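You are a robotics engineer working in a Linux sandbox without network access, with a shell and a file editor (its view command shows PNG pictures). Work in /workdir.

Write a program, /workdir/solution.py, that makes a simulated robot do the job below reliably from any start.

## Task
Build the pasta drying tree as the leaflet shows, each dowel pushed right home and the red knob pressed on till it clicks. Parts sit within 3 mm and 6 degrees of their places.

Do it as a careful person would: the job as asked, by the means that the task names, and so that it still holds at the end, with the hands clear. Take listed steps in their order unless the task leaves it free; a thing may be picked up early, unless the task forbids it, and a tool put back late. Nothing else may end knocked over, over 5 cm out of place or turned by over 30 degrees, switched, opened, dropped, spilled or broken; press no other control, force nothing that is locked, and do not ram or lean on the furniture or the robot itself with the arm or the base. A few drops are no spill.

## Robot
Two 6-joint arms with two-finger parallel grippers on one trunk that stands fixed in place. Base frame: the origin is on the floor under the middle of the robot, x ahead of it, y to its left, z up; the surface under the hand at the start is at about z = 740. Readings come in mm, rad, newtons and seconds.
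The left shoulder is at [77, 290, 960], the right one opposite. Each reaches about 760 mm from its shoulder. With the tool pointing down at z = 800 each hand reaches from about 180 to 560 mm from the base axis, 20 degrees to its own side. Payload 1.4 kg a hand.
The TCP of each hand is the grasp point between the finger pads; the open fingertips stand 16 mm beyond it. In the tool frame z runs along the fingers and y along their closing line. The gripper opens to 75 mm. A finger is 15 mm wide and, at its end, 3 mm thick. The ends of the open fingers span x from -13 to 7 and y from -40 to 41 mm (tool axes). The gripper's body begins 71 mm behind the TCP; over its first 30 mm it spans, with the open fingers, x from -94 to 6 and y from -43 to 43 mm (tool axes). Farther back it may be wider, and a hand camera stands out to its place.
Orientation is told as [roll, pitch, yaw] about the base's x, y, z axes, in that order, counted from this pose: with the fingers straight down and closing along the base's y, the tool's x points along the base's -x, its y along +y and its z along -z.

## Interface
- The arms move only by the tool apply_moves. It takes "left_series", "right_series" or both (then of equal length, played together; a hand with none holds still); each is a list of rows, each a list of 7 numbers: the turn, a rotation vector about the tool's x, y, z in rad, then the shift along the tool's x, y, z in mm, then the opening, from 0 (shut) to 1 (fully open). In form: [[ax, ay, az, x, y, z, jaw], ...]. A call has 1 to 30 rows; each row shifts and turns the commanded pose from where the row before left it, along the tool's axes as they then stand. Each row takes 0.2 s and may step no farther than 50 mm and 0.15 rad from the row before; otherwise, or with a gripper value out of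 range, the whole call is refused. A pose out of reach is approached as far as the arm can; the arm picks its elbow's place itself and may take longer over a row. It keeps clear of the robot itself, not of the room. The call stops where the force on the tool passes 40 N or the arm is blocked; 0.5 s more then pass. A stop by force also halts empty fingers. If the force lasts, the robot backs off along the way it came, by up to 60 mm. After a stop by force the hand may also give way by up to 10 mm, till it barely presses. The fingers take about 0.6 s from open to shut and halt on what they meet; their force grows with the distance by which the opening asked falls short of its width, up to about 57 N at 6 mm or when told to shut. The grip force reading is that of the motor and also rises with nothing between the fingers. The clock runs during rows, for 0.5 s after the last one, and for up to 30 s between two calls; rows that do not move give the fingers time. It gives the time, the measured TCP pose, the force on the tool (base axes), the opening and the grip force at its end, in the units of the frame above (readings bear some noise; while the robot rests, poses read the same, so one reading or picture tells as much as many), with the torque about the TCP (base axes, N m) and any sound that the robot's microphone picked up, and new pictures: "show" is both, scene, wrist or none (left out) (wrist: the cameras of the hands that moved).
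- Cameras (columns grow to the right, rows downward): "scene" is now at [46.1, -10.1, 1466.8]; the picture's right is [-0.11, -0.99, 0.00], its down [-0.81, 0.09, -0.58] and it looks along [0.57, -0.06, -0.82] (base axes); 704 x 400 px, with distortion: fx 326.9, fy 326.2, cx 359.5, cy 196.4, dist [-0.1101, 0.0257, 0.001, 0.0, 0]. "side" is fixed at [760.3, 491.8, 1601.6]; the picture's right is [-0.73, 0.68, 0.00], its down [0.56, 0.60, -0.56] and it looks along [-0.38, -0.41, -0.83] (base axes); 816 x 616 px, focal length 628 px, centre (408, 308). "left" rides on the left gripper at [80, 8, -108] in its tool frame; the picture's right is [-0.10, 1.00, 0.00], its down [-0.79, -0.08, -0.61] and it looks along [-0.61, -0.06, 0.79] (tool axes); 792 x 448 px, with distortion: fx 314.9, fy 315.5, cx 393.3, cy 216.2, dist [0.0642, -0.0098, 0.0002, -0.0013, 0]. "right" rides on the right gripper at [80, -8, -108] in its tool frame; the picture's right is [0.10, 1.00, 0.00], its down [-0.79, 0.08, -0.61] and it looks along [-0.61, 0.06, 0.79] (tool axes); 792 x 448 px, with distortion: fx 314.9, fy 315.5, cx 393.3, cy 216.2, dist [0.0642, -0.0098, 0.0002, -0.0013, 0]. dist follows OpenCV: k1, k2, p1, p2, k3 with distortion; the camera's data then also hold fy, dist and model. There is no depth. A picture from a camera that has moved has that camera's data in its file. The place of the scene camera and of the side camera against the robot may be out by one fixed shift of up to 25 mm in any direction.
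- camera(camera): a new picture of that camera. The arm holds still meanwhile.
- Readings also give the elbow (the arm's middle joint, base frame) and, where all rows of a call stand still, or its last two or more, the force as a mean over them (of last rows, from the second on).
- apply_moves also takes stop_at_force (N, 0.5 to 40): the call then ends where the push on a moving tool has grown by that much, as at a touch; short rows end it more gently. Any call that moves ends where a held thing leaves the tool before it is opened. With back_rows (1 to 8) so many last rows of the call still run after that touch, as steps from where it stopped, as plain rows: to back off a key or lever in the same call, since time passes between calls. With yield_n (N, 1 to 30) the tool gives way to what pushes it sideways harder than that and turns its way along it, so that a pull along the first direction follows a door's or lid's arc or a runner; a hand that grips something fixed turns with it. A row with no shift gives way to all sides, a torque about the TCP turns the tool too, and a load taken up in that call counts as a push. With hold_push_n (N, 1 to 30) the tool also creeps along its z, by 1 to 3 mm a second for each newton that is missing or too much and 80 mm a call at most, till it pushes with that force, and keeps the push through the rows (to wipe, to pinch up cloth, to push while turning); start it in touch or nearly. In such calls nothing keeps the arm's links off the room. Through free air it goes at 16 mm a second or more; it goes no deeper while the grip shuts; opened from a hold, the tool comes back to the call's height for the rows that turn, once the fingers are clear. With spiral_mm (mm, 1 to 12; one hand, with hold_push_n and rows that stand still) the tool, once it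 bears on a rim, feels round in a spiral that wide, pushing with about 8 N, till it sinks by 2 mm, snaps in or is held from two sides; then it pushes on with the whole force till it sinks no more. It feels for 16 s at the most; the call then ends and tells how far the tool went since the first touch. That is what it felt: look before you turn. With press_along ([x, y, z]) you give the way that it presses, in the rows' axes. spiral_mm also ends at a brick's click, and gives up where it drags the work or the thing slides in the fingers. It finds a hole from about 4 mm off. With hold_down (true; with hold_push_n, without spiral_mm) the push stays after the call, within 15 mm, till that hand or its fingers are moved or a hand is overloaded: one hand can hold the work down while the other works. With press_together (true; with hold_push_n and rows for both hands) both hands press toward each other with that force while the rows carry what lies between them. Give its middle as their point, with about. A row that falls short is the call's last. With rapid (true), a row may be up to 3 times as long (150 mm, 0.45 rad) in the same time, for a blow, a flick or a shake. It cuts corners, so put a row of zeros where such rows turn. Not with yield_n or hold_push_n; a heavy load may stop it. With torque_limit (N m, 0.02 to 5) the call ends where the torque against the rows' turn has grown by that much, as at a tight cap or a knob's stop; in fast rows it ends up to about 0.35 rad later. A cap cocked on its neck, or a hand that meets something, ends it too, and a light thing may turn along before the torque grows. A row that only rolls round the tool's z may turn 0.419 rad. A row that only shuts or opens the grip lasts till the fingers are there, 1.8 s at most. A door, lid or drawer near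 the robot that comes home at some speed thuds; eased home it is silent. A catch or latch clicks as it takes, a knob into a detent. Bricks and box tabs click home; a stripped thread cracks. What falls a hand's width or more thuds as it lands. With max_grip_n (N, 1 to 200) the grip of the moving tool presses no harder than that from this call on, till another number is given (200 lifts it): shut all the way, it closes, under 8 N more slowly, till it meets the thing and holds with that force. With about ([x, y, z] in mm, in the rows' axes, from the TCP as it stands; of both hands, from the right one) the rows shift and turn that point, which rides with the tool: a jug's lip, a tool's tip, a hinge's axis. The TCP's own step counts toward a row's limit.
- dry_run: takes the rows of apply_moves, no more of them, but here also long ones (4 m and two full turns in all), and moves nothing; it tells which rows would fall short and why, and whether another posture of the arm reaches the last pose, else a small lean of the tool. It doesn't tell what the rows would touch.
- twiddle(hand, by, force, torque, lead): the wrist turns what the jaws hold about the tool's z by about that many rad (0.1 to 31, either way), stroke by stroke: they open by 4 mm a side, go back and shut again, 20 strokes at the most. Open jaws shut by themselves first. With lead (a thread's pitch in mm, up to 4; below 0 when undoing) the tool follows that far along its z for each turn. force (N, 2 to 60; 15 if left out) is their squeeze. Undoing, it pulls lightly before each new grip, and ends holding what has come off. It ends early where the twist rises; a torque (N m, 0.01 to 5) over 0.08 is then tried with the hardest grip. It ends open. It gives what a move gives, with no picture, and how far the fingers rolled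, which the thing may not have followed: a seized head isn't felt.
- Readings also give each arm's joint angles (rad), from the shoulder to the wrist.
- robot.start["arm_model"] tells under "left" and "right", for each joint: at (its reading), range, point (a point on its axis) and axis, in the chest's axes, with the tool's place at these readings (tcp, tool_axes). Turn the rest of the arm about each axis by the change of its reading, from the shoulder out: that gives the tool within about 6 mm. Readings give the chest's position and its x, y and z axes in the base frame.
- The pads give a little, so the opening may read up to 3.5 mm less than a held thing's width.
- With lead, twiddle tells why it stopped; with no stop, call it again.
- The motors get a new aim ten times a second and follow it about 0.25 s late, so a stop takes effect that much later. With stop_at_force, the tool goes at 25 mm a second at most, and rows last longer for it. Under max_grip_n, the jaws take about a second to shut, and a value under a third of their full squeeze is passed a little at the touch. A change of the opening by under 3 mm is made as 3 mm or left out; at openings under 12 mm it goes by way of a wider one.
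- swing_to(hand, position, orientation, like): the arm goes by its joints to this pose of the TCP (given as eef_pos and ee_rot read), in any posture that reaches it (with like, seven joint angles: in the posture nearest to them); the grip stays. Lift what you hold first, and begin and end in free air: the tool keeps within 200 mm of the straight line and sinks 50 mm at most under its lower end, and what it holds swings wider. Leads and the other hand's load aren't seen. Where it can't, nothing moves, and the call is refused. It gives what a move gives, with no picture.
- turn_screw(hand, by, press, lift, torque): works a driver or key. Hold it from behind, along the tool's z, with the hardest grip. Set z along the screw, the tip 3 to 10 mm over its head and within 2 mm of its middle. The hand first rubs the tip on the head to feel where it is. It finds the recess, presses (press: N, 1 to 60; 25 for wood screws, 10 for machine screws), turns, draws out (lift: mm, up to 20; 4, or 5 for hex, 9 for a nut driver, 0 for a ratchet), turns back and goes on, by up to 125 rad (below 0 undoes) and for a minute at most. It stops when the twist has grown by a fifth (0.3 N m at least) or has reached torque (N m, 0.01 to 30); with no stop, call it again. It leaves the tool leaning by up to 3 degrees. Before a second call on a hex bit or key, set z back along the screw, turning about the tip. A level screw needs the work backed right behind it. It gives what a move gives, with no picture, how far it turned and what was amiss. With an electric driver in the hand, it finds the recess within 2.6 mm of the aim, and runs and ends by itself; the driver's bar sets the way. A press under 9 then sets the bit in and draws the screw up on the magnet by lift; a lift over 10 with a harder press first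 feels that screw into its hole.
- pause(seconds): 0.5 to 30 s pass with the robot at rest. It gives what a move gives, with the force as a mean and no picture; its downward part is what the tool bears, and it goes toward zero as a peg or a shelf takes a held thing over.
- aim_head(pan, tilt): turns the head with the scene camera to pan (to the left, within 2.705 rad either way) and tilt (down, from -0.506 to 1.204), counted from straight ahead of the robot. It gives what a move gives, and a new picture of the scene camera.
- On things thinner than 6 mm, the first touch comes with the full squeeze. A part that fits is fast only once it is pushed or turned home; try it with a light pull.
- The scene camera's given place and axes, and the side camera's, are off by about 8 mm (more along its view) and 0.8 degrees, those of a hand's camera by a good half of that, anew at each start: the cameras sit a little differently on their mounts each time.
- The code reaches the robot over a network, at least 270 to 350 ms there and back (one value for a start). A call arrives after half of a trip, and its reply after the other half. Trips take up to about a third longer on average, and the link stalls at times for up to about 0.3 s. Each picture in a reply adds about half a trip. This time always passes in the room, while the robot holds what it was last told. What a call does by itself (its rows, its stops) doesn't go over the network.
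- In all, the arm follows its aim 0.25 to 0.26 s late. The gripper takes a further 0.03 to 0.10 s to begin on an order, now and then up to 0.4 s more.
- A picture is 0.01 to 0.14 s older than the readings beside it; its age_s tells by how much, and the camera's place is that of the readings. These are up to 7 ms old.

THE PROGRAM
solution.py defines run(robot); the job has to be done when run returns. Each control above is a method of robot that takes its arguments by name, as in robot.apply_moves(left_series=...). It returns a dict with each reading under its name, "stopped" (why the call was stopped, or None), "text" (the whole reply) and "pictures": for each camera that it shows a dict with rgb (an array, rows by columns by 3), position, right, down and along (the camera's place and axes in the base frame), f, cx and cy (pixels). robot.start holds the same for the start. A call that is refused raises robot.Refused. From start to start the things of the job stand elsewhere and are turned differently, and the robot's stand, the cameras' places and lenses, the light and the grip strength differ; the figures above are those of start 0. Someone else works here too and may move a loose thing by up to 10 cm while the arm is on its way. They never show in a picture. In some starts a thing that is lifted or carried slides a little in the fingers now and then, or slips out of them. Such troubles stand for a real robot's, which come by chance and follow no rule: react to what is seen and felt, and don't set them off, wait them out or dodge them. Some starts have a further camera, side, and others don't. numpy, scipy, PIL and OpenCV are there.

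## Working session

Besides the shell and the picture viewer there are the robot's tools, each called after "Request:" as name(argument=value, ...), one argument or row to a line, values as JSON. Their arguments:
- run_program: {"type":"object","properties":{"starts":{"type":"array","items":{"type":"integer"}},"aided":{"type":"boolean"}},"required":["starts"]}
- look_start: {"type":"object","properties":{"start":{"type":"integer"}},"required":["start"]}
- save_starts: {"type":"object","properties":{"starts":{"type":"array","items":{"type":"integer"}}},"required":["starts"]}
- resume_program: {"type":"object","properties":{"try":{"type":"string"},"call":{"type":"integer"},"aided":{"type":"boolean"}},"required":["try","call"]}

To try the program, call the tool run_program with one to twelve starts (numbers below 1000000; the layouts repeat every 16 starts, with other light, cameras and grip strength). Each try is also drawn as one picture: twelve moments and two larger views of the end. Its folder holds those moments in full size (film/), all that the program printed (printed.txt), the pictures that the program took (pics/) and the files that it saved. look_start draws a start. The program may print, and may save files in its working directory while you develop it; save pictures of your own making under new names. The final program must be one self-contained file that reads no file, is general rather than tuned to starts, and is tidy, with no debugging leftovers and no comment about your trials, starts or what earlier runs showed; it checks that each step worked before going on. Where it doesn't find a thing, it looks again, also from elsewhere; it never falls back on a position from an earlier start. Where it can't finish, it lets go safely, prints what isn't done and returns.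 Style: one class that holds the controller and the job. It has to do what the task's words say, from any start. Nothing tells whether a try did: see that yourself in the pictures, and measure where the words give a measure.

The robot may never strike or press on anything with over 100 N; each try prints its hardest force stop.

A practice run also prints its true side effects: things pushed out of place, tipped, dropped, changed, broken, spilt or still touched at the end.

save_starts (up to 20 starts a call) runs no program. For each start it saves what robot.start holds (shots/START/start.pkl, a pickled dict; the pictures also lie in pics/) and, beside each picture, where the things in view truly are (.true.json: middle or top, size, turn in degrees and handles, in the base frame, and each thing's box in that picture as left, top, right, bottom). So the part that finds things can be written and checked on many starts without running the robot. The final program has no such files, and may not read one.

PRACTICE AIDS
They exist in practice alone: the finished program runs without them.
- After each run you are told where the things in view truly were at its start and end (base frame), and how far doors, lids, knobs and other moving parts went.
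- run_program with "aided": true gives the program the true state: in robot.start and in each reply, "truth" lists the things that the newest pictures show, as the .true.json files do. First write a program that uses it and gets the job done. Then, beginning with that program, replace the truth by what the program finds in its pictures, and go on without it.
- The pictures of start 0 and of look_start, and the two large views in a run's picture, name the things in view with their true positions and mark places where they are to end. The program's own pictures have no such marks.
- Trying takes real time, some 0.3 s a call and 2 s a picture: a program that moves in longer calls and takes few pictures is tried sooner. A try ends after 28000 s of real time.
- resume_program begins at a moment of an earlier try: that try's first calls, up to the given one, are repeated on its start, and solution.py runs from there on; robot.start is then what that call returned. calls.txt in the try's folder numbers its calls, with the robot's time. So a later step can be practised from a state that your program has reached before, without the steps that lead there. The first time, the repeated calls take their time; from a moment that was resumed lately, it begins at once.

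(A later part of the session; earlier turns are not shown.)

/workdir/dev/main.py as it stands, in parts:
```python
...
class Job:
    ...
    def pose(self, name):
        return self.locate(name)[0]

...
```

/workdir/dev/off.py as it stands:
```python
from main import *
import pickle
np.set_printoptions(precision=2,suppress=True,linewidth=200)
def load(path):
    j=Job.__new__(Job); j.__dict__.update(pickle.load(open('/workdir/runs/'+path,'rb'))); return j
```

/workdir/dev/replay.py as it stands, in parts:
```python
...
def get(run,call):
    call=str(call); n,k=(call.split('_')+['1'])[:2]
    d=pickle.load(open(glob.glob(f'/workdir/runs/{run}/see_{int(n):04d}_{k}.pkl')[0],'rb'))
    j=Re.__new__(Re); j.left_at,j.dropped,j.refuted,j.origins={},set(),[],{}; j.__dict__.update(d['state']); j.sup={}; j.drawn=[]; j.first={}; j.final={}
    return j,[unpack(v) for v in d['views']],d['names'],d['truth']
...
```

Request:
run_program(
  starts=[51,32,33,35,37,38,39,40,41,42,43,46],
  aided=true,
)

```text
start 51: the program ran to its end; ended at 893 s after 509 calls; force stops 0; side effects: none; picture: runs/050_start51/film.png
truly, at the start (base frame, mm): pegged foot bar middle [566.0, -100.0, 768.0], turned 171.0 degrees; cross bar middle [499.0, -200.0, 755.0], turned -93.0 degrees; plain post middle [534.0, -441.0, 800.0], turned 28.0 degrees; drilled post middle [440.0, -300.0, 828.0], turned -176.0 degrees; dowel middle [398.0, 262.0, 761.0], turned -118.0 degrees; dowel middle [434.0, 243.0, 761.0], turned -118.0 degrees; dowel middle [469.0, 224.0, 761.0], turned -118.0 degrees; dowel middle [504.0, 206.0, 761.0], turned -118.0 degrees; dowel middle [540.0, 187.0, 761.0], turned -118.0 degrees; dowel middle [575.0, 168.0, 761.0], turned -118.0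 degrees; dowel middle [610.0, 149.0, 761.0], turned -118.0 degrees; dowel middle [645.0, 130.0, 761.0], turned -118.0 degrees; top knob middle [343.0, -54.0, 758.0], turned -114.0 degrees; dowel rest middle [522.0, 196.0, 751.0], turned -118.0 degrees
truly, at the end (base frame, mm): pegged foot bar middle [436.0, -52.0, 768.0], turned 106.0 degrees; cross bar middle [436.0, -52.0, 755.0], turned -74.0 degrees; plain post middle [436.0, -52.0, 830.0], turned -75.0 degrees; drilled post middle [436.0, -52.0, 953.0], turned 103.0 degrees; dowel middle [473.0, 200.0, 764.0], turned -114.0 degrees; dowel middle [518.0, -32.0, 907.0], turned 14.0 degrees; dowel middle [469.0, 224.0, 761.0], turned -118.0 degrees; dowel middle [504.0, 205.0, 761.0], turned -118.0 degrees; dowel middle [480.0, 19.0, 923.0], turned 58.0 degrees; dowel middle [417.0, 30.0, 938.0], turned 103.0 degrees; dowel middle [609.0, 149.0, 761.0], turned -118.0 degrees; dowel middle [645.0, 130.0, 761.0], turned -118.0 degrees; top knob middle [423.0, -411.0, 758.0], turned -159.0 degrees
Trouble with dowel 1: test drop
Trouble with dowel 2: test drop

start 32: the program ran to its end; ended at 905 s after 473 calls; force stops 0; side effects: none; picture: runs/050_start32/film.png
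truly, at the start (base frame, mm): pegged foot bar middle [366.0, -9.0, 768.0], turned 108.0 degrees; cross bar middle [535.0, -22.0, 755.0], turned -167.0 degrees; plain post middle [387.0, -403.0, 800.0], turned 62.0 degrees; drilled post middle [453.0, -247.0, 828.0], turned -32.0 degrees; dowel middle [279.0, 247.0, 761.0], turned -74.0 degrees; dowel middle [317.0, 259.0, 761.0], turned -74.0 degrees; dowel middle [356.0, 270.0, 761.0], turned -74.0 degrees; dowel middle [394.0, 281.0, 761.0], turned -74.0 degrees; dowel middle [433.0, 292.0, 761.0], turned -74.0 degrees; dowel middle [471.0, 304.0, 761.0], turned -74.0 degrees; dowel middle [509.0, 315.0, 761.0], turned -74.0 degrees; dowel middle [548.0, 326.0, 761.0], turned -74.0 degrees; top knob middle [312.0, -445.0, 758.0], turned -168.0 degrees; dowel rest middle [413.0, 287.0, 751.0], turned -74.0 degrees
truly, at the end (base frame, mm): pegged foot bar middle [399.0, -50.0, 768.0], turned -73.0 degrees; cross bar middle [399.0, -50.0, 755.0], turned 108.0 degrees; plain post middle [399.0, -50.0, 830.0], turned -74.0 degrees; drilled post middle [399.0, -50.0, 953.0], turned 105.0 degrees; dowel middle [480.0, -28.0, 907.0], turned -165.0 degrees; dowel middle [441.0, 23.0, 923.0], turned -120.0 degrees; dowel middle [376.0, 31.0, 937.0], turned -74.0 degrees; dowel middle [394.0, 281.0, 761.0], turned -74.0 degrees; dowel middle [432.0, 292.0, 761.0], turned -74.0 degrees; dowel middle [470.0, 304.0, 761.0], turned -74.0 degrees; dowel middle [509.0, 315.0, 761.0], turned -74.0 degrees; dowel middle [547.0, 326.0, 761.0], turned -74.0 degrees; top knob middle [312.0, -445.0, 758.0], turned -168.0 degrees; dowel rest middle [413.0, 287.0, 751.0], turned -74.0 degrees
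Trouble with dowel 1: test drop
Trouble with dowel 2: test drop

start 33: the program ran to its end; ended at 871 s after 475 calls; force stops 0; side effects: none; picture: runs/050_start33/film.png
truly, at the start (base frame, mm): pegged foot bar middle [466.0, 67.0, 768.0], turned -33.0 degrees; cross bar middle [467.0, -266.0, 755.0], turned -76.0 degrees; plain post middle [271.0, -322.0, 800.0], turned 74.0 degrees; drilled post middle [354.0, -466.0, 828.0], turned 68.0 degrees; dowel middle [291.0, 371.0, 761.0], turned -91.0 degrees; dowel middle [331.0, 371.0, 761.0], turned -91.0 degrees; dowel middle [371.0, 370.0, 761.0], turned -91.0 degrees; dowel middle [411.0, 370.0, 761.0], turned -91.0 degrees; dowel middle [451.0, 369.0, 761.0], turned -91.0 degrees; dowel middle [491.0, 369.0, 761.0], turned -91.0 degrees; dowel middle [531.0, 368.0, 761.0], turned -91.0 degrees; dowel middle [571.0, 368.0, 761.0], turned -91.0 degrees; top knob middle [452.0, -373.0, 758.0], turned 156.0 degrees; dowel rest middle [431.0, 370.0, 751.0], turned -91.0 degrees; leaflet middle [746.0, 248.0, 873.0], turned -90.0 degrees
truly, at the end (base frame, mm): pegged foot bar middle [394.0, -55.0, 768.0], turned -73.0 degrees; cross bar middle [394.0, -55.0, 755.0], turned -73.0 degrees; plain post middle [394.0, -55.0, 830.0], turned 106.0 degrees; drilled post middle [394.0, -55.0, 953.0], turned 104.0 degrees; dowel middle [475.0, -34.0, 908.0], turned 14.0 degrees; dowel middle [436.0, 18.0, 923.0], turned 59.0 degrees; dowel middle [373.0, 27.0, 939.0], turned 104.0 degrees; dowel middle [412.0, 370.0, 761.0], turned -91.0 degrees; dowel middle [451.0, 369.0, 761.0], turned -90.0 degrees; dowel middle [491.0, 369.0, 761.0], turned -91.0 degrees; dowel middle [531.0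, 369.0, 761.0], turned -90.0 degrees; dowel middle [572.0, 369.0, 761.0], turned -90.0 degrees; top knob middle [452.0, -373.0, 758.0], turned 156.0 degrees; dowel rest middle [431.0, 369.0, 751.0], turned -90.0 degrees
Trouble with dowel 1: test drop
Trouble with dowel 2: test drop

start 35: the program ran to its end; ended at 981 s after 518 calls; force stops 0; side effects: none; picture: runs/050_start35/film.png
truly, at the start (base frame, mm): pegged foot bar middle [566.0, -100.0, 768.0], turned 171.0 degrees; cross bar middle [499.0, -200.0, 755.0], turned -93.0 degrees; plain post middle [534.0, -441.0, 800.0], turned 28.0 degrees; drilled post middle [440.0, -300.0, 828.0], turned -176.0 degrees; dowel middle [398.0, 262.0, 761.0], turned -118.0 degrees; dowel middle [434.0, 243.0, 761.0], turned -118.0 degrees; dowel middle [469.0, 224.0, 761.0], turned -118.0 degrees; dowel middle [504.0, 206.0, 761.0], turned -118.0 degrees; dowel middle [540.0, 187.0, 761.0], turned -118.0 degrees; dowel middle [575.0, 168.0, 761.0], turned -118.0 degrees; dowel middle [610.0, 149.0, 761.0], turned -118.0 degrees; dowel middle [645.0, 130.0, 761.0], turned -118.0 degrees; top knob middle [343.0, -54.0, 758.0], turned -114.0 degrees; dowel rest middle [522.0, 196.0, 751.0], turned -118.0 degrees
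truly, at the end (base frame, mm): pegged foot bar middle [451.0, -55.0, 768.0], turned 107.0 degrees; cross bar middle [451.0, -55.0, 755.0], turned -72.0 degrees; plain post middle [451.0, -54.0, 830.0], turned -74.0 degrees; drilled post middle [451.0, -54.0, 953.0], turned 106.0 degrees; dowel middle [494.0, 18.0, 922.0], turned -121.0 degrees; dowel middle [428.0, 27.0, 937.0], turned 106.0 degrees; dowel middle [532.0, -32.0, 908.0], turned 15.0 degrees; dowel middle [504.0, 206.0, 761.0], turned -118.0 degrees; dowel middle [540.0, 186.0, 761.0], turned -118.0 degrees; dowel middle [575.0, 168.0, 761.0], turned -118.0 degrees; dowel middle [611.0, 149.0, 761.0], turned -118.0 degrees; dowel middle [646.0, 130.0, 761.0], turned -118.0 degrees; top knob middle [426.0, -408.0, 758.0], turned -159.0 degrees
Trouble with dowel 1: test drop
Trouble with dowel 1: the dowel is not where it was
Trouble with dowel 2: test drop

start 37: the program ran to its end; ended at 989 s after 546 calls; force stops 0; side effects: none; picture: runs/050_start37/film.png
truly, at the start (base frame, mm): pegged foot bar middle [428.0, -106.0, 768.0], turned -83.0 degrees; cross bar middle [473.0, -514.0, 755.0], turned -83.0 degrees; plain post middle [284.0, -148.0, 800.0], turned 38.0 degrees; drilled post middle [519.0, -66.0, 828.0], turned -115.0 degrees; dowel middle [252.0, 282.0, 761.0], turned -90.0 degrees; dowel middle [292.0, 282.0, 761.0], turned -90.0 degrees; dowel middle [332.0, 282.0, 761.0], turned -90.0 degrees; dowel middle [372.0, 283.0, 761.0], turned -90.0 degrees; dowel middle [412.0, 283.0, 761.0], turned -90.0 degrees; dowel middle [452.0, 283.0, 761.0], turned -90.0 degrees; dowel middle [492.0, 284.0, 761.0], turned -90.0 degrees; dowel middle [532.0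, 284.0, 761.0], turned -90.0 degrees; top knob middle [230.0, -371.0, 758.0], turned -88.0 degrees; dowel rest middle [392.0, 283.0, 751.0], turned -90.0 degrees
truly, at the end (base frame, mm): pegged foot bar middle [396.0, -45.0, 768.0], turned 108.0 degrees; cross bar middle [396.0, -45.0, 755.0], turned 108.0 degrees; plain post middle [396.0, -45.0, 830.0], turned -74.0 degrees; drilled post middle [396.0, -44.0, 953.0], turned 105.0 degrees; dowel middle [478.0, -24.0, 909.0], turned -166.0 degrees; dowel middle [438.0, 28.0, 923.0], turned -120.0 degrees; dowel middle [376.0, 37.0, 941.0], turned -76.0 degrees; dowel middle [372.0, 283.0, 761.0], turned -89.0 degrees; dowel middle [412.0, 283.0, 761.0], turned -89.0 degrees; dowel middle [452.0, 283.0, 761.0], turned -89.0 degrees; dowel middle [492.0, 284.0, 761.0], turned -89.0 degrees; dowel middle [532.0, 284.0, 761.0], turned -89.0 degrees; top knob middle [230.0, -371.0, 758.0], turned -88.0 degrees; dowel rest middle [392.0, 283.0, 751.0], turned -89.0 degrees
Trouble with the plain post: stopped in row 6 (right hand): the held thing left the tool; the commanded pose is now the measured one
Trouble with dowel 1: test drop
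Trouble with dowel 2: test drop

start 38: the program ran to its end; ended at 815 s after 427 calls; force stops 0; side effects: none; picture: runs/050_start38/film.png
truly, at the start (base frame, mm): pegged foot bar middle [488.0, -121.0, 768.0], turned 106.0 degrees; cross bar middle [440.0, -501.0, 755.0], turned -94.0 degrees; plain post middle [641.0, -268.0, 800.0], turned 68.0 degrees; drilled post middle [457.0, -355.0, 828.0], turned -178.0 degrees; dowel middle [386.0, 144.0, 761.0], turned -75.0 degrees; dowel middle [424.0, 154.0, 761.0], turned -75.0 degrees; dowel middle [463.0, 164.0, 761.0], turned -75.0 degrees; dowel middle [502.0, 174.0, 761.0], turned -75.0 degrees; dowel middle [540.0, 185.0, 761.0], turned -75.0 degrees; dowel middle [579.0, 195.0, 761.0], turned -75.0 degrees; dowel middle [618.0, 205.0, 761.0], turned -75.0 degrees; dowel middle [657.0, 215.0, 761.0], turned -75.0 degrees; top knob middle [374.0, -306.0, 758.0], turned -54.0 degrees; dowel rest middle [521.0, 180.0, 751.0], turned -75.0 degrees
truly, at the end (base frame, mm): pegged foot bar middle [443.0, -105.0, 768.0], turned -75.0 degrees; cross bar middle [443.0, -106.0, 755.0], turned 105.0 degrees; plain post middle [443.0, -105.0, 830.0], turned -76.0 degrees; drilled post middle [443.0, -105.0, 953.0], turned 104.0 degrees; dowel middle [524.0, -85.0, 907.0], turned -166.0 degrees; dowel middle [487.0, -34.0, 922.0], turned -122.0 degrees; dowel middle [422.0, -24.0, 937.0], turned -76.0 degrees; dowel middle [501.0, 174.0, 761.0], turned -75.0 degrees; dowel middle [540.0, 184.0, 761.0], turned -75.0 degrees; dowel middle [578.0, 194.0, 761.0], turned -75.0 degrees; dowel middle [617.0, 205.0, 761.0], turned -75.0 degrees; dowel middle [656.0, 215.0, 761.0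], turned -75.0 degrees; top knob middle [541.0, -415.0, 758.0], turned -25.0 degrees
Trouble with dowel 1: test drop
Trouble with dowel 2: test drop

start 39: the program ran to its end; ended at 974 s after 527 calls; force stops 0; side effects: none; picture: runs/050_start39/film.png
truly, at the start (base frame, mm): pegged foot bar middle [445.0, 172.0, 768.0], turned -161.0 degrees; cross bar middle [511.0, -222.0, 755.0], turned -117.0 degrees; plain post middle [289.0, 24.0, 800.0], turned -126.0 degrees; drilled post middle [235.0, -247.0, 828.0], turned -137.0 degrees; dowel middle [233.0, 371.0, 761.0], turned -94.0 degrees; dowel middle [272.0, 368.0, 761.0], turned -94.0 degrees; dowel middle [312.0, 366.0, 761.0], turned -94.0 degrees; dowel middle [352.0, 363.0, 761.0], turned -94.0 degrees; dowel middle [392.0, 360.0, 761.0], turned -94.0 degrees; dowel middle [432.0, 358.0, 761.0], turned -94.0 degrees; dowel middle [472.0, 355.0, 761.0], turned -94.0 degrees; dowel middle [512.0, 353.0, 761.0], turned -94.0 degrees; top knob middle [360.0, -371.0, 758.0], turned 38.0 degrees; dowel rest middle [372.0, 362.0, 751.0], turned -94.0 degrees
truly, at the end (base frame, mm): pegged foot bar middle [391.0, -45.0, 768.0], turned 107.0 degrees; cross bar middle [391.0, -45.0, 755.0], turned -72.0 degrees; plain post middle [391.0, -45.0, 830.0], turned 106.0 degrees; drilled post middle [391.0, -45.0, 953.0], turned 105.0 degrees; dowel middle [472.0, -22.0, 907.0], turned 16.0 degrees; dowel middle [433.0, 28.0, 923.0], turned 60.0 degrees; dowel middle [370.0, 36.0, 938.0], turned 104.0 degrees; dowel middle [352.0, 363.0, 761.0], turned -94.0 degrees; dowel middle [392.0, 360.0, 761.0], turned -94.0 degrees; dowel middle [432.0, 358.0, 761.0], turned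 -94.0 degrees; dowel middle [472.0, 355.0, 761.0], turned -94.0 degrees; dowel middle [512.0, 353.0, 761.0], turned -94.0 degrees; top knob middle [360.0, -371.0, 758.0], turned 38.0 degrees; dowel rest middle [373.0, 362.0, 751.0], turned -94.0 degrees
Trouble with the drilled post: stopped in row 4 (right hand): the held thing left the tool; the commanded pose is now the measured one
Trouble with dowel 1: test drop
Trouble with dowel 2: test drop

start 40: the program ran to its end; ended at 1096 s after 575 calls; force stops 0; side effects: none; picture: runs/050_start40/film.png
truly, at the start (base frame, mm): pegged foot bar middle [345.0, 106.0, 768.0], turned -87.0 degrees; cross bar middle [452.0, -124.0, 755.0], turned -95.0 degrees; plain post middle [239.0, 40.0, 800.0], turned 87.0 degrees; drilled post middle [442.0, -274.0, 828.0], turned -148.0 degrees; dowel middle [254.0, 418.0, 761.0], turned -90.0 degrees; dowel middle [294.0, 418.0, 761.0], turned -90.0 degrees; dowel middle [334.0, 418.0, 761.0], turned -90.0 degrees; dowel middle [374.0, 418.0, 761.0], turned -90.0 degrees; dowel middle [414.0, 419.0, 761.0], turned -90.0 degrees; dowel middle [454.0, 419.0, 761.0], turned -90.0 degrees; dowel middle [494.0, 419.0, 761.0], turned -90.0 degrees; dowel middle [534.0, 420.0, 761.0], turned -90.0 degrees; top knob middle [222.0, -304.0, 758.0], turned -100.0 degrees; dowel rest middle [394.0, 419.0, 751.0], turned -90.0 degrees
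truly, at the end (base frame, mm): pegged foot bar middle [404.0, -40.0, 768.0], turned 108.0 degrees; cross bar middle [404.0, -40.0, 755.0], turned -72.0 degrees; plain post middle [404.0, -40.0, 830.0], turned -73.0 degrees; drilled post middle [404.0, -40.0, 953.0], turned 106.0 degrees; dowel middle [484.0, -17.0, 908.0], turned 16.0 degrees; dowel middle [443.0, 34.0, 922.0], turned 62.0 degrees; dowel middle [379.0, 40.0, 937.0], turned 107.0 degrees; dowel middle [372.0, 419.0, 761.0], turned -90.0 degrees; dowel middle [412.0, 419.0, 761.0], turned -90.0 degrees; dowel middle [452.0, 419.0, 761.0], turned -90.0 degrees; dowel middle [492.0, 420.0, 761.0], turned -90.0 degrees; dowel middle [532.0, 420.0, 761.0], turned -90.0 degrees; top knob middle [222.0, -304.0, 758.0], turned -100.0 degrees; dowel rest middle [392.0, 419.0, 751.0], turned -90.0 degrees
Trouble with the cross bar: the hand does not get to the cross bar
Trouble with dowel 1: test drop
Trouble with dowel 1: the dowel is not where it was
Trouble with dowel 2: test drop

start 41: the program ran to its end; ended at 872 s after 390 calls; force stops 0; side effects: none; picture: runs/050_start41/film.png
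truly, at the start (base frame, mm): pegged foot bar middle [490.0, 253.0, 768.0], turned 176.0 degrees; cross bar middle [713.0, 8.0, 755.0], turned -1.0 degrees; plain post middle [473.0, -77.0, 800.0], turned 16.0 degrees; drilled post middle [556.0, 20.0, 828.0], turned 64.0 degrees; dowel middle [376.0, 413.0, 761.0], turned -93.0 degrees; dowel middle [416.0, 411.0, 761.0], turned -93.0 degrees; dowel middle [456.0, 409.0, 761.0], turned -93.0 degrees; dowel middle [496.0, 407.0, 761.0], turned -93.0 degrees; dowel middle [536.0, 405.0, 761.0], turned -93.0 degrees; dowel middle [576.0, 404.0, 761.0], turned -93.0 degrees; dowel middle [616.0, 402.0, 761.0], turned -93.0 degrees; dowel middle [656.0, 400.0, 761.0], turned -93.0 degrees; top knob middle [353.0, 1.0, 758.0], turned -107.0 degrees; dowel rest middle [516.0, 406.0, 751.0], turned -93.0 degrees
truly, at the end (base frame, mm): pegged foot bar middle [421.0, -59.0, 768.0], turned -174.0 degrees; cross bar middle [421.0, -59.0, 755.0], turned 5.0 degrees; plain post middle [421.0, -59.0, 830.0], turned -173.0 degrees; drilled post middle [421.0, -59.0, 953.0], turned -171.0 degrees; dowel middle [627.0, 6.0, 745.0], turned -166.0 degrees; dowel middle [416.0, 411.0, 761.0], turned -93.0 degrees; dowel middle [456.0, 409.0, 761.0], turned -93.0 degrees; dowel middle [496.0, 407.0, 761.0], turned -93.0 degrees; dowel middle [537.0, 405.0, 761.0], turned -93.0 degrees; dowel middle [576.0, 404.0, 761.0], turned -93.0 degrees; dowel middle [616.0, 402.0, 761.0], turned -93.0 degrees; dowel middle [656.0, 400.0, 761.0], turned -93.0 degrees; top knob middle [542.0, -337.0, 758.0], turned -151.0 degrees; dowel rest middle [516.0, 406.0, 751.0], turned -93.0 degrees; ribbed roller middle [337.0, -835.0, 766.0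], turned -90.0 degrees
Trouble with dowel 1: test drop
Trouble with dowel 1: no hand reaches the dowel
Trouble with dowel 1: no hand reaches the dowel
Trouble with dowel 1: no hand reaches the dowel
Trouble with dowel 1: no hand reaches the dowel
Trouble with dowel 1: no hand reaches the dowel
Not done: dowel 1, dowel 2, dowel 3.

start 42: the program ran to its end; ended at 1125 s after 564 calls; force stops 0; side effects: none; picture: runs/050_start42/film.png
truly, at the start (base frame, mm): pegged foot bar middle [610.0, 108.0, 768.0], turned -162.0 degrees; cross bar middle [456.0, -114.0, 755.0], turned -153.0 degrees; plain post middle [400.0, 165.0, 800.0], turned -64.0 degrees; drilled post middle [269.0, -208.0, 828.0], turned -80.0 degrees; dowel middle [325.0, 392.0, 761.0], turned -103.0 degrees; dowel middle [364.0, 382.0, 761.0], turned -103.0 degrees; dowel middle [403.0, 373.0, 761.0], turned -103.0 degrees; dowel middle [442.0, 364.0, 761.0], turned -103.0 degrees; dowel middle [481.0, 355.0, 761.0], turned -103.0 degrees; dowel middle [520.0, 345.0, 761.0], turned -103.0 degrees; dowel middle [559.0, 336.0, 761.0], turned -103.0 degrees; dowel middle [597.0, 327.0, 761.0], turned -103.0 degrees; top knob middle [364.0, -323.0, 758.0], turned -161.0 degrees; dowel rest middle [461.0, 359.0, 751.0], turned -103.0 degrees
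truly, at the end (base frame, mm): pegged foot bar middle [400.0, -48.0, 768.0], turned -74.0 degrees; cross bar middle [400.0, -48.0, 755.0], turned -73.0 degrees; plain post middle [400.0, -48.0, 830.0], turned 104.0 degrees; drilled post middle [400.0, -48.0, 953.0], turned 103.0 degrees; dowel middle [429.0, 334.0, 759.0], turned -94.0 degrees; dowel middle [381.0, 34.0, 940.0], turned 103.0 degrees; dowel middle [481.0, -27.0, 907.0], turned 14.0 degrees; dowel middle [446.0, 367.0, 761.0], turned -90.0 degrees; dowel middle [486.0, 367.0, 761.0], turned -90.0 degrees; dowel middle [446.0, 23.0, 925.0], turned 57.0 degrees; dowel middle [566.0, 367.0, 761.0], turned -91.0 degrees; dowel middle [606.0, 359.0, 761.0], turned -90.0 degrees; top knob middle [364.0, -323.0, 758.0], turned -161.0 degrees; dowel rest middle [466.0, 370.0, 751.0], turned -91.0 degrees; ribbed roller middle [287.0, -785.0, 766.0], turned -90.0 degrees; smooth roller middle [352.0, -785.0, 766.0], turned -90.0 degrees
Trouble with dowel 1: test drop
Trouble with dowel 2: the dowel is not where it was
Trouble with dowel 2: the dowel is not where it was
Trouble with dowel 2: test drop

start 43: the program ran to its end; ended at 1067 s after 567 calls; force stops 0; side effects: none; picture: runs/050_start43/film.png
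truly, at the start (base frame, mm): pegged foot bar middle [585.0, -194.0, 768.0], turned -6.0 degrees; cross bar middle [304.0, -257.0, 755.0], turned -171.0 degrees; plain post middle [407.0, -93.0, 800.0], turned 93.0 degrees; drilled post middle [565.0, -70.0, 828.0], turned -4.0 degrees; dowel middle [335.0, 422.0, 761.0], turned -110.0 degrees; dowel middle [372.0, 409.0, 761.0], turned -110.0 degrees; dowel middle [410.0, 395.0, 761.0], turned -110.0 degrees; dowel middle [447.0, 381.0, 761.0], turned -110.0 degrees; dowel middle [485.0, 368.0, 761.0], turned -110.0 degrees; dowel middle [523.0, 354.0, 761.0], turned -110.0 degrees; dowel middle [560.0, 340.0, 761.0], turned -110.0 degrees; dowel middle [598.0, 327.0, 761.0], turned -110.0 degrees; top knob middle [431.0, -295.0, 758.0], turned 6.0 degrees; dowel rest middle [466.0, 374.0, 751.0], turned -110.0 degrees
truly, at the end (base frame, mm): pegged foot bar middle [391.0, -19.0, 768.0], turned -74.0 degrees; cross bar middle [391.0, -19.0, 755.0], turned -74.0 degrees; plain post middle [391.0, -20.0, 830.0], turned -75.0 degrees; drilled post middle [391.0, -20.0, 953.0], turned 104.0 degrees; dowel middle [473.0, -2.0, 907.0], turned 12.0 degrees; dowel middle [435.0, 52.0, 922.0], turned 59.0 degrees; dowel middle [371.0, 62.0, 939.0], turned 103.0 degrees; dowel middle [445.0, 382.0, 761.0], turned -110.0 degrees; dowel middle [482.0, 368.0, 761.0], turned -111.0 degrees; dowel middle [520.0, 354.0, 761.0], turned -110.0 degrees; dowel middle [558.0, 340.0, 761.0], turned -110.0 degrees; dowel middle [595.0, 327.0, 761.0], turned -111.0 degrees; top knob middle [389.0, -349.0, 758.0], turned 5.0 degrees; dowel rest middle [463.0, 375.0, 751.0], turned -110.0 degrees
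Trouble with the foot bar: stopped in row 5 (right hand): the held thing left the tool; the commanded pose is now the measured one
Trouble with dowel 1: test drop
Trouble with dowel 2: test drop

start 46: the program ran to its end; ended at 943 s after 526 calls; force stops 0; side effects: none; picture: runs/050_start46/film.png
truly, at the start (base frame, mm): pegged foot bar middle [416.0, -83.0, 768.0], turned -149.0 degrees; cross bar middle [695.0, -25.0, 755.0], turned 39.0 degrees; plain post middle [376.0, -235.0, 800.0], turned 158.0 degrees; drilled post middle [581.0, -225.0, 828.0], turned -35.0 degrees; dowel middle [363.0, 466.0, 761.0], turned -101.0 degrees; dowel middle [403.0, 458.0, 761.0], turned -101.0 degrees; dowel middle [442.0, 451.0, 761.0], turned -101.0 degrees; dowel middle [481.0, 443.0, 761.0], turned -101.0 degrees; dowel middle [520.0, 435.0, 761.0], turned -101.0 degrees; dowel middle [560.0, 427.0, 761.0], turned -101.0 degrees; dowel middle [599.0, 420.0, 761.0], turned -101.0 degrees; dowel middle [638.0, 412.0, 761.0], turned -101.0 degrees; top knob middle [441.0, -403.0, 758.0], turned -134.0 degrees; dowel rest middle [501.0, 439.0, 751.0], turned -101.0 degrees
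truly, at the end (base frame, mm): pegged foot bar middle [438.0, -51.0, 768.0], turned -74.0 degrees; cross bar middle [438.0, -51.0, 755.0], turned 106.0 degrees; plain post middle [438.0, -51.0, 830.0], turned -75.0 degrees; drilled post middle [438.0, -51.0, 953.0], turned 104.0 degrees; dowel middle [519.0, -30.0, 907.0], turned 14.0 degrees; dowel middle [481.0, 21.0, 922.0], turned 59.0 degrees; dowel middle [416.0, 31.0, 937.0], turned 105.0 degrees; dowel middle [483.0, 443.0, 761.0], turned -101.0 degrees; dowel middle [522.0, 435.0, 761.0], turned -101.0 degrees; dowel middle [562.0, 427.0, 761.0], turned -100.0 degrees; dowel middle [600.0, 420.0, 761.0], turned -101.0 degrees; dowel middle [640.0, 412.0, 761.0], turned -101.0 degrees; top knob middle [441.0, -403.0, 758.0], turned -134.0 degrees; dowel rest middle [503.0, 439.0, 751.0], turned -101.0 degrees; ribbed roller middle [337.0, -835.0, 766.0], turned -90.0 degrees
Trouble with dowel 1: test drop
Trouble with dowel 2: test drop
```

```bash
cd /workdir/dev && cp solution_v8.py ../solution.py; cd ../runs; for s in 42 40 35 41; do echo "== $s"; grep 'FAIL\|DROP\|LYING\|GRIP dowel\|STEP dowel\|TOW' 050_start$s/notes.txt | cut -c1-300 | sed 's/RuntimeError//; s/array//g'; done
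```

```text
== 42
[10 16s] LYING [] [] []
[187 362s] STEP dowel 1
[243 468s] GRIP dowel 2 left p50@129 cost 4.4
[257 494s] DROP dowel [461. 284. 904.] 0.0
[257 494s] FAIL dowel 1 ('test drop') travel:2354 < bring:1945 < mount:1953 < add_dowel:2039
[266 514s] LYING [('dowel', [410.0, 332.0, 759.0], -99.0, 141)] [] []
[270 528s] GRIP dowel 2 left p0@55 cost 2.6
[300 588s] GRIP dowel 2 left p50@139 cost 4.0
[334 654s] STEP dowel 2
[352 694s] FAIL dowel 2 ('the dowel is not where it was') inspect:1535 < make_sure:1559 < fetch:1828 < bring:1943 < mount:1953 < add_dowel:2039
[359 712s] LYING [('dowel', [427.0, 334.0, 759.0], -92.0, 134), ('dowel', [445.0, 17.0, 907.0], 58.0, 112)] [('dowel 6', ([610., 376., 747.]), ([-0.04,  1.  ,  0.05]))] []
[373 743s] GRIP dowel 3 left p40@118 cost 4.8
[375 749s] FAIL dowel 2 ('the dowel is not where it was') confirm:1590 < take_hold:1650 < take_hold:2290 < pick_up:1690 < fetch:1831 < bring:1943 < mount:1953
[382 767s] LYING [('dowel', [427.0, 334.0, 759.0], -92.0, 134), ('dowel', [445.0, 17.0, 907.0], 58.0, 112)] [] []
[394 795s] GRIP dowel 3 left p40@118 cost 4.9
[406 818s] DROP dowel [400. 260. 854.] 0.0
[406 818s] FAIL dowel 2 ('test drop') travel:2354 < bring:1945 < mount:1953 < add_dowel:2039
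[415 839s] LYING [('dowel', [423.0, 333.0, 759.0], -87.0, 113), ('dowel', [446.0, 17.0, 907.0], 58.0, 112)] [] []
[419 854s] GRIP dowel 3 left p0@95 cost 2.3
[448 911s] GRIP dowel 3 left p45@139 cost 4.4
[497 992s] STEP dowel 3
[515 1031s] GRIP dowel 8 left p20@177 cost 7.8
[564 1125s] LYING [('dowel', [429.0, 334.0, 759.0], -94.0, 132), ('dowel', [381.0, 34.0, 940.0], 103.0, 12), ('dowel', [481.0, -27.0, 907.0], 14.0, 112), ('dowel', [446.0, 23.0, 925.0], 57.0, 75)] [] []
== 40
[10 16s] LYING [] [] []
[76 144s] FAIL the cross bar ('the hand does not get to the cross bar') take_hold:1656 < take_hold:2290 < pick_up:1690 < fetch:1831 < bring:1943 < mount:1953 < add_part:2098
[79 152s] LYING [] [] []
[173 331s] LYING [] [] []
[212 415s] STEP dowel 1
[225 447s] GRIP dowel 8 left p40@128 cost 4.8
[237 467s] DROP dowel [395. 337. 878.] 0.0
[237 467s] FAIL dowel 1 ('test drop') travel:2354 < bring:1945 < mount:1953 < add_dowel:2039
[254 525s] LYING [('dowel', [325.0, 402.0, 768.0], -91.0, 45)] [] []
[258 534s] GRIP dowel 8 left p0@95 cost 1.9
[261 543s] FAIL dowel 1 ('the dowel is not where it was') confirm:1590 < take_hold:1650 < take_hold:2290 < pick_up:1690 < put_aside:1784 < clear_site:2071 < add_dowel:2034
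[269 582s] LYING [('dowel', [325.0, 402.0, 768.0], -91.0, 45)] [] []
[284 608s] GRIP dowel 8 left p45@119 cost 9.4
[380 745s] GRIP dowel 8 left p50@139 cost 3.0
[412 786s] STEP dowel 2
[429 822s] GRIP dowel 6 left p40@138 cost 4.8
[440 841s] DROP dowel [321. 348. 815.] 0.0
[440 841s] FAIL dowel 2 ('test drop') travel:2354 < bring:1945 < mount:1953 < add_dowel:2039
[449 861s] LYING [('dowel', [446.0, 31.0, 908.0], 61.0, 1)] [] []
[453 874s] GRIP dowel 6 left p0@95 cost 2.2
[481 924s] GRIP dowel 6 left p40@128 cost 4.8
[514 978s] STEP dowel 3
[532 1016s] GRIP dowel 7 left p45@129 cost 4.6
[575 1096s] LYING [('dowel', [484.0, -17.0, 908.0], 16.0, 1), ('dowel', [443.0, 34.0, 922.0], 62.0, 151), ('dowel', [379.0, 40.0, 937.0], 107.0, 26)] [] []
== 35
[10 15s] LYING [] [] []
[184 325s] STEP dowel 1
[197 355s] GRIP dowel 2 left p45@129 cost 4.7
[210 378s] DROP dowel [499. 128. 906.] 0.0
[210 378s] FAIL dowel 1 ('test drop') travel:2354 < bring:1945 < mount:1953 < add_dowel:2039
[219 400s] LYING [('dowel', [472.0, 181.0, 759.0], -116.0, 45)] [] []
[225 422s] GRIP dowel 2 left p0@55 cost 2.9
[247 472s] FAIL dowel 1 ('the dowel is not where it was') confirm:1590 < set_down:1734 < put_aside:1785 < clear_site:2071 < add_dowel:2034
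[249 479s] LYING [] [] []
[255 500s] GRIP dowel 2 left p0@95 cost 3.7
[288 569s] GRIP dowel 2 left p25@127 cost 10.5
[320 618s] GRIP dowel 2 left p50@139 cost 3.3
[349 657s] STEP dowel 2
[368 698s] GRIP dowel 8 left p30@178 cost 5.4
[380 720s] DROP dowel [376. 155. 857.] 0.0
[380 720s] FAIL dowel 2 ('test drop') travel:2354 < bring:1945 < mount:1953 < add_dowel:2039
[389 741s] LYING [('dowel', [489.0, 21.0, 908.0], 62.0, 106)] [] []
[394 760s] GRIP dowel 8 right p30@172 cost 2.2
[426 810s] GRIP dowel 8 left p35@178 cost 5.4
[463 870s] STEP dowel 3
[480 907s] GRIP dowel 3 left p50@129 cost 4.4
[518 981s] LYING [('dowel', [494.0, 18.0, 922.0], -121.0, 135), ('dowel', [428.0, 27.0, 937.0], 106.0, 29), ('dowel', [532.0, -32.0, 908.0], 15.0, 106)] [] []
== 41
[10 17s] LYING [] [] []
[112 238s] LYING [] [] []
[115 252s] TOW cross
[128 287s] LYING [] [] []
[130 296s] TOW cross
[146 342s] LYING [] [] []
[216 478s] LYING [] [] []
[306 628s] STEP dowel 1
[335 682s] GRIP dowel 8 left p50@129 cost 4.4
[346 704s] DROP dowel [447. 273. 858.] 0.0
[346 704s] FAIL dowel 1 ('test drop') travel:2354 < bring:1945 < mount:1953 < add_dowel:2039
[355 725s] LYING [('dowel', [627.0, 6.0, 745.0], -166.0, 134)] [('dowel 8', ([627.,  -9., 745.]), ([0.98, 0.22, 0.01]))] []
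[361 748s] TOW dowel 8
[361 748s] FAIL dowel 1 ('no hand reaches the dowel') tow:1813 < tow:2253 < put_aside:1786 < clear_site:2071 < add_dowel:2034
[363 759s] LYING [('dowel', [627.0, 6.0, 745.0], -166.0, 134)] [('dowel 8', ([627.,  -8., 745.]), ([-0.98, -0.21, -0.  ]))] []
[368 776s] TOW dowel 8
[368 776s] FAIL dowel 1 ('no hand reaches the dowel') tow:1813 < tow:2253 < put_aside:1786 < clear_site:2071 < add_dowel:2034
[370 788s] LYING [('dowel', [627.0, 6.0, 745.0], -166.0, 134)] [('dowel 8', ([627.,  -7., 745.]), ([-0.98, -0.22, -0.  ]))] []
[375 805s] TOW dowel 8
[375 805s] FAIL dowel 1 ('no hand reaches the dowel') tow:1813 < tow:2253 < put_aside:1786 < clear_site:2071 < add_dowel:2034
[377 816s] LYING [('dowel', [627.0, 6.0, 745.0], -166.0, 134)] [('dowel 8', ([627.,  -7., 745.]), ([0.98, 0.21, 0.  ]))] []
[382 833s] TOW dowel 8
[382 833s] FAIL dowel 1 ('no hand reaches the dowel') tow:1813 < tow:2253 < put_aside:1786 < clear_site:2071 < add_dowel:2034
[384 844s] LYING [('dowel', [627.0, 6.0, 745.0], -166.0, 134)] [('dowel 8', ([627.,  -7., 745.]), ([0.98, 0.21, 0.  ]))] []
[389 862s] TOW dowel 8
[389 862s] FAIL dowel 1 ('no hand reaches the dowel') tow:1813 < tow:2253 < put_aside:1786 < clear_site:2071 < add_dowel:2034
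```

```bash
cd /workdir/dev; export OMP_NUM_THREADS=1; python3 - <<'E'
from replay import *
import re
last=None
for f in sorted(glob.glob('/workdir/runs/050_start42/see_*_1.pkl')):
    d=pickle.load(open(f,'rb')); c=int(f[-10:-6])
    if c<240: continue
    r=[(t['centre'],t['yaw']) for t in d['truth'] if t['name']=='dowel rest']
    if r and r!=last: print(c,r); last=r
E
awk '{n=substr($1,2)+0; if (n>=266 && n<=312) print}' ../runs/050_start42/notes.txt | cut -c1-170; python3 replay.py 050_start42 269 273 276 279
```

```text
241 [([461.0, 359.0, 751.0], -103.0)]
279 [([464.0, 371.0, 751.0], -91.0)]
287 [([465.0, 371.0, 751.0], -91.0)]
311 [([467.0, 370.0, 751.0], -91.0)]
404 [([465.0, 370.0, 751.0], -91.0)]
429 [([466.0, 370.0, 751.0], -91.0)]
[266 514s] see s cross=98 d1=100 d3=100 d4=92 d5=100 d6=100 d7=100 d8=100 drilled=69 foot=48 knob=88 plain=90  0.5s
[266 514s] see s d2=67  0.1s
[266 514s] LYING [('dowel', [410.0, 332.0, 759.0], -99.0, 141)] [] []
[268 522s] see l d1=81 d2=92 d3=100 d4=98 d5=90 d6=100 d7=100 d8=100 foot=100  0.6s
[268 522s] see l d2=92  0.3s
[270 528s] see r cross=100 d1=55 d2=27 d3=100 d4=74 d5=54 d6=98 d7=99 d8=100 drilled=100 foot=100 plain=100 MISSED d2 0.9s
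[270 528s] GRIP dowel 2 left p0@55 cost 2.6
[273 540s] see l d1=100 d2=80 d3=100 d4=100 d5=100 d6=100 d7=100 d8=97  0.3s
[275 543s] see l d1=100 d2=83 d3=100 d4=100 d5=100 d6=100 d7=100 d8=98  0.5s
[276 546s] miss left hand [-1.4 -0.1  0.5] [-0. -0. -0.]
[277 547s] gap 8.6
[279 549s] see l d1=23 d3=46 d4=57 d5=71 d6=15 d7=42 d8=71 MISSED d1 d6 d7 1.1s
[279 549s] refit dowel 2 0.83 merit 86 0.1s
[281 552s] see l d3=21 d4=28 d5=88 d6=9 d7=43 d8=63 MISSED d3 d4 d6 0.6s
[281 552s] refit dowel 2 1.00 merit 85 90 92 92 93 93 94 85 1.0s
[281 552s] SLID dowel 2 [  3.3   0.2 -23. ] [ 0.1 -2.   0.4] 0.84
[287 562s] see l d3=63 d4=38 d5=76 d6=8 d7=42 d8=73 MISSED d4 d6 d7 0.5s
[287 562s] refit dowel 2 1.00 merit 59 96 95 96 94 85 80 72 0.9s
[287 562s] SLID dowel 2 [10.1 -1.3 -1. ] [-0.8 -9.  -0.1] 0.71
[290 568s] see l d2=100 d3=39 d4=28 d5=65 d6=39 d7=32 d8=48 MISSED d3 d4 d6 d7 0.6s
[290 568s] GRIP drilled right p68 [ 3.  3. 55.] cost 0.9
[293 578s] see r d2=6 d3=5 d4=19 d5=45 d6=14 d7=39 d8=39 drilled=98 plain=100 MISSED d2 d3 d4 d6 d7 d8 0.6s
[295 582s] see r d2=15 d3=13 d4=13 d6=15 d7=40 d8=38 drilled=96 plain=100 MISSED d2 d3 d4 d6 d7 d8 0.8s
[298 587s] miss right hand [-0.6  0.  -0.1] [-0.1 -0.1  0.2]
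[299 588s] gap 40.0
[300 588s] see r d2=19 d3=16 d4=62 d6=32 d7=38 d8=42 drilled=94 plain=100 MISSED d2 d3 d6 d7 0.7s
[300 588s] GRIP dowel 2 left p50@139 cost 4.0
[302 594s] see l d1=74 d2=63 d3=69 d4=77 d5=100 d6=27 d7=84 d8=85 MISSED d6 0.6s
[304 597s] see l d1=100 d2=45 d3=63 d4=70 d5=100 d6=45 d7=46 d8=100  0.3s
[308 603s] miss left hand [-0.5  0.4  0.4] [-0.4  0.4 -0.2]
[309 605s] gap 7.9
[311 607s] see l d1=56 d3=52 d4=84 d5=100 d6=18 d7=84 d8=74 MISSED d6 0.5s
[311 607s] refit dowel 2 0.83 merit 67 81 80 81 82 54 47 65 1.5s
[311 607s] SLID dowel 2 [11.9  3.2 -6.1] [ 0.7 -8.7 -0.1] 0.70Traceback (most recent call last):
  File "/workdir/dev/replay.py", line 39, in <module>
    j,views,names,truth=get(sys.argv[1],call); t=time.time()
                        ~~~^^^^^^^^^^^^^^^^^^
  File "/workdir/dev/replay.py", line 16, in get
    d=pickle.load(open(glob.glob(f'/workdir/runs/{run}/see_{int(n):04d}_{k}.pkl')[0],'rb'))
                       ~~~~~~~~~~~~~~~~~~~~~~~~~~~~~~~~~~~~~~~~~~~~~~~~~~~~~~~~~~^^^
IndexError: list index out of range
```

```bash
cd /workdir/dev; export OMP_NUM_THREADS=1; python3 replay.py 050_start42 268 275 279 287
```

```text
268 0.3s d1=81 d2=92 d3=100 d4=98 d5=92 d6=100 d7=99 d8=100 foot=100
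275 0.3s d1=100 d2=84 d3=100 d4=100 d5=100 d6=100 d7=100 d8=97
279 0.5s d1=23 d3=42 d4=61 d5=73 d6=15 d7=34 d8=73
287 0.3s d3=63 d4=38 d5=88 d6=8 d7=43 d8=65
```

View /tmp/m.png

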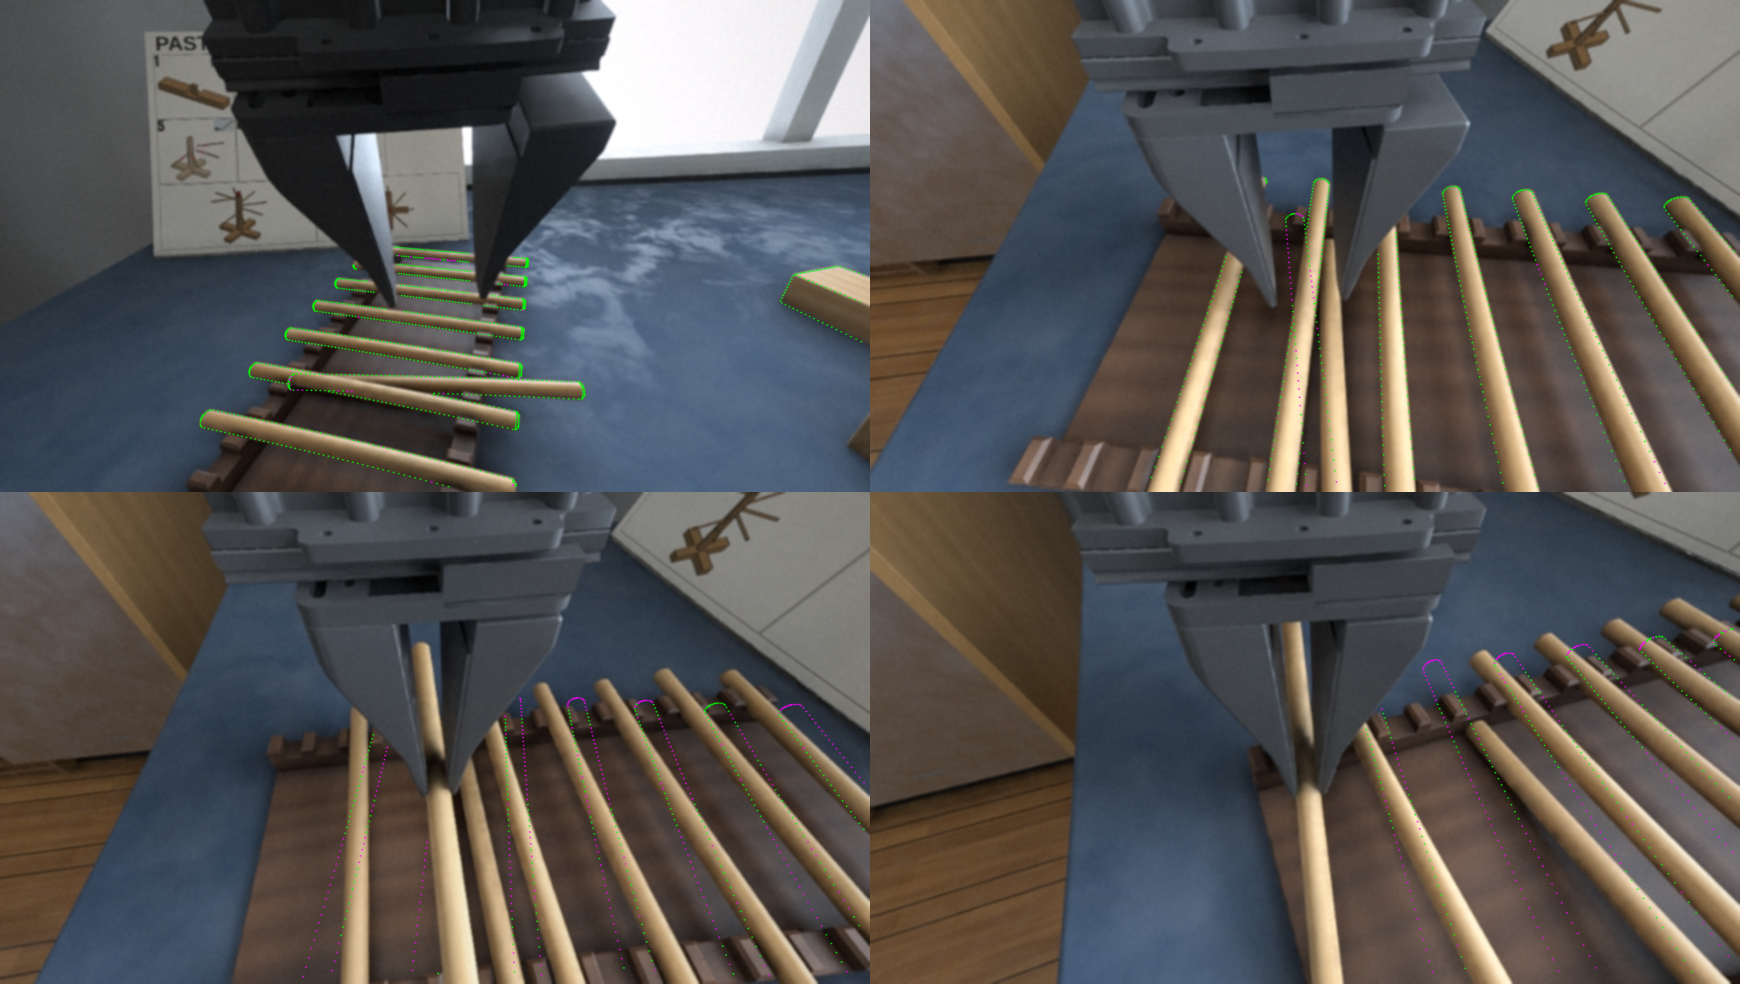

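```bash
cd /workdir/dev; export OMP_NUM_THREADS=1; awk '{n=substr($1,2)+0; if (n>=62 && n<=92) print}' ../runs/050_start40/notes.txt | cut -c1-170; ls ../runs/050_start40/see_007*; python3 - <<'E'
from replay import *
for c in (70,72):
    try:
        j,v,n,T=get('050_start40',c); print(c,[(t['name'],t['centre'],t['yaw']) for t in T if 'bar' in t['name']], j.pose('cross')[:3,3])
    except IndexError: pass
E
```

```text
[63 124s] see r d1=95 d2=94 d3=94  0.3s
[63 124s] refit foot 1.00 merit 84 0.1s
[66 128s] see r d1=93 d2=93 d3=91 d4=97 foot=100  0.5s
[66 128s] DONE the foot bar True 77s real 21s cpu 230MB
[66 128s] STEP the cross bar
[66 128s] CHECKPOINT the cross bar
[67 128s] see s d1=100 d2=95 d3=97 d4=100 d5=65 d6=69 d7=59 d8=65 foot=97 knob=100 plain=81  0.5s
[67 128s] GRIP cross right p10 [ -0. -47.  23.] cost 1.8
[70 136s] see r cross=96 drilled=93  0.7s
[72 138s] see r cross=100 drilled=88  0.5s
[76 144s] miss right hand [-4.3 -0.9 -4.3] [ 0.1 -0.8  0.2]
[76 144s] FAIL the cross bar RuntimeError('the hand does not get to the cross bar') take_hold:1656 < take_hold:2290 < pick_up:1690 < fetch:1831 < bring:1943 < mount:1953 
[76 144s] CHECKPOINT failed
[79 152s] see s cross=95 d1=100 d2=96 d3=89 d4=100 d5=65 d6=68 d7=59 d8=65 drilled=70 foot=94 knob=96 plain=86  1.1s
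[79 152s] LYING [] [] []
[80 152s] see s cross=95 d1=100 d2=96 d3=86 d4=100 d5=66 d6=68 d7=58 d8=64 drilled=65 foot=91 knob=96 plain=86  1.3s
[83 160s] see r d1=77 d4=87 d5=95 d6=97 d7=91 d8=86 foot=92 plain=100  0.4s
[86 169s] see r cross=94 drilled=81  0.2s
[86 169s] GRIP cross right p0 [  0. -46.  23.] cost 1.8
[88 172s] see r cross=100 drilled=96  0.2s
[90 174s] see r cross=100 drilled=93  0.2s
../runs/050_start40/see_0070_1.pkl
../runs/050_start40/see_0072_1.pkl
../runs/050_start40/see_0079_1.pkl
70 [('pegged foot bar', [408.0, -53.0, 768.0], -159.0), ('cross bar', [423.0, -400.0, 755.0], -89.0)] [ 409.74 -409.24  740.01]
72 [('pegged foot bar', [408.0, -53.0, 768.0], -159.0), ('cross bar', [423.0, -400.0, 755.0], -89.0)] [ 408.64 -409.22  740.01]
```

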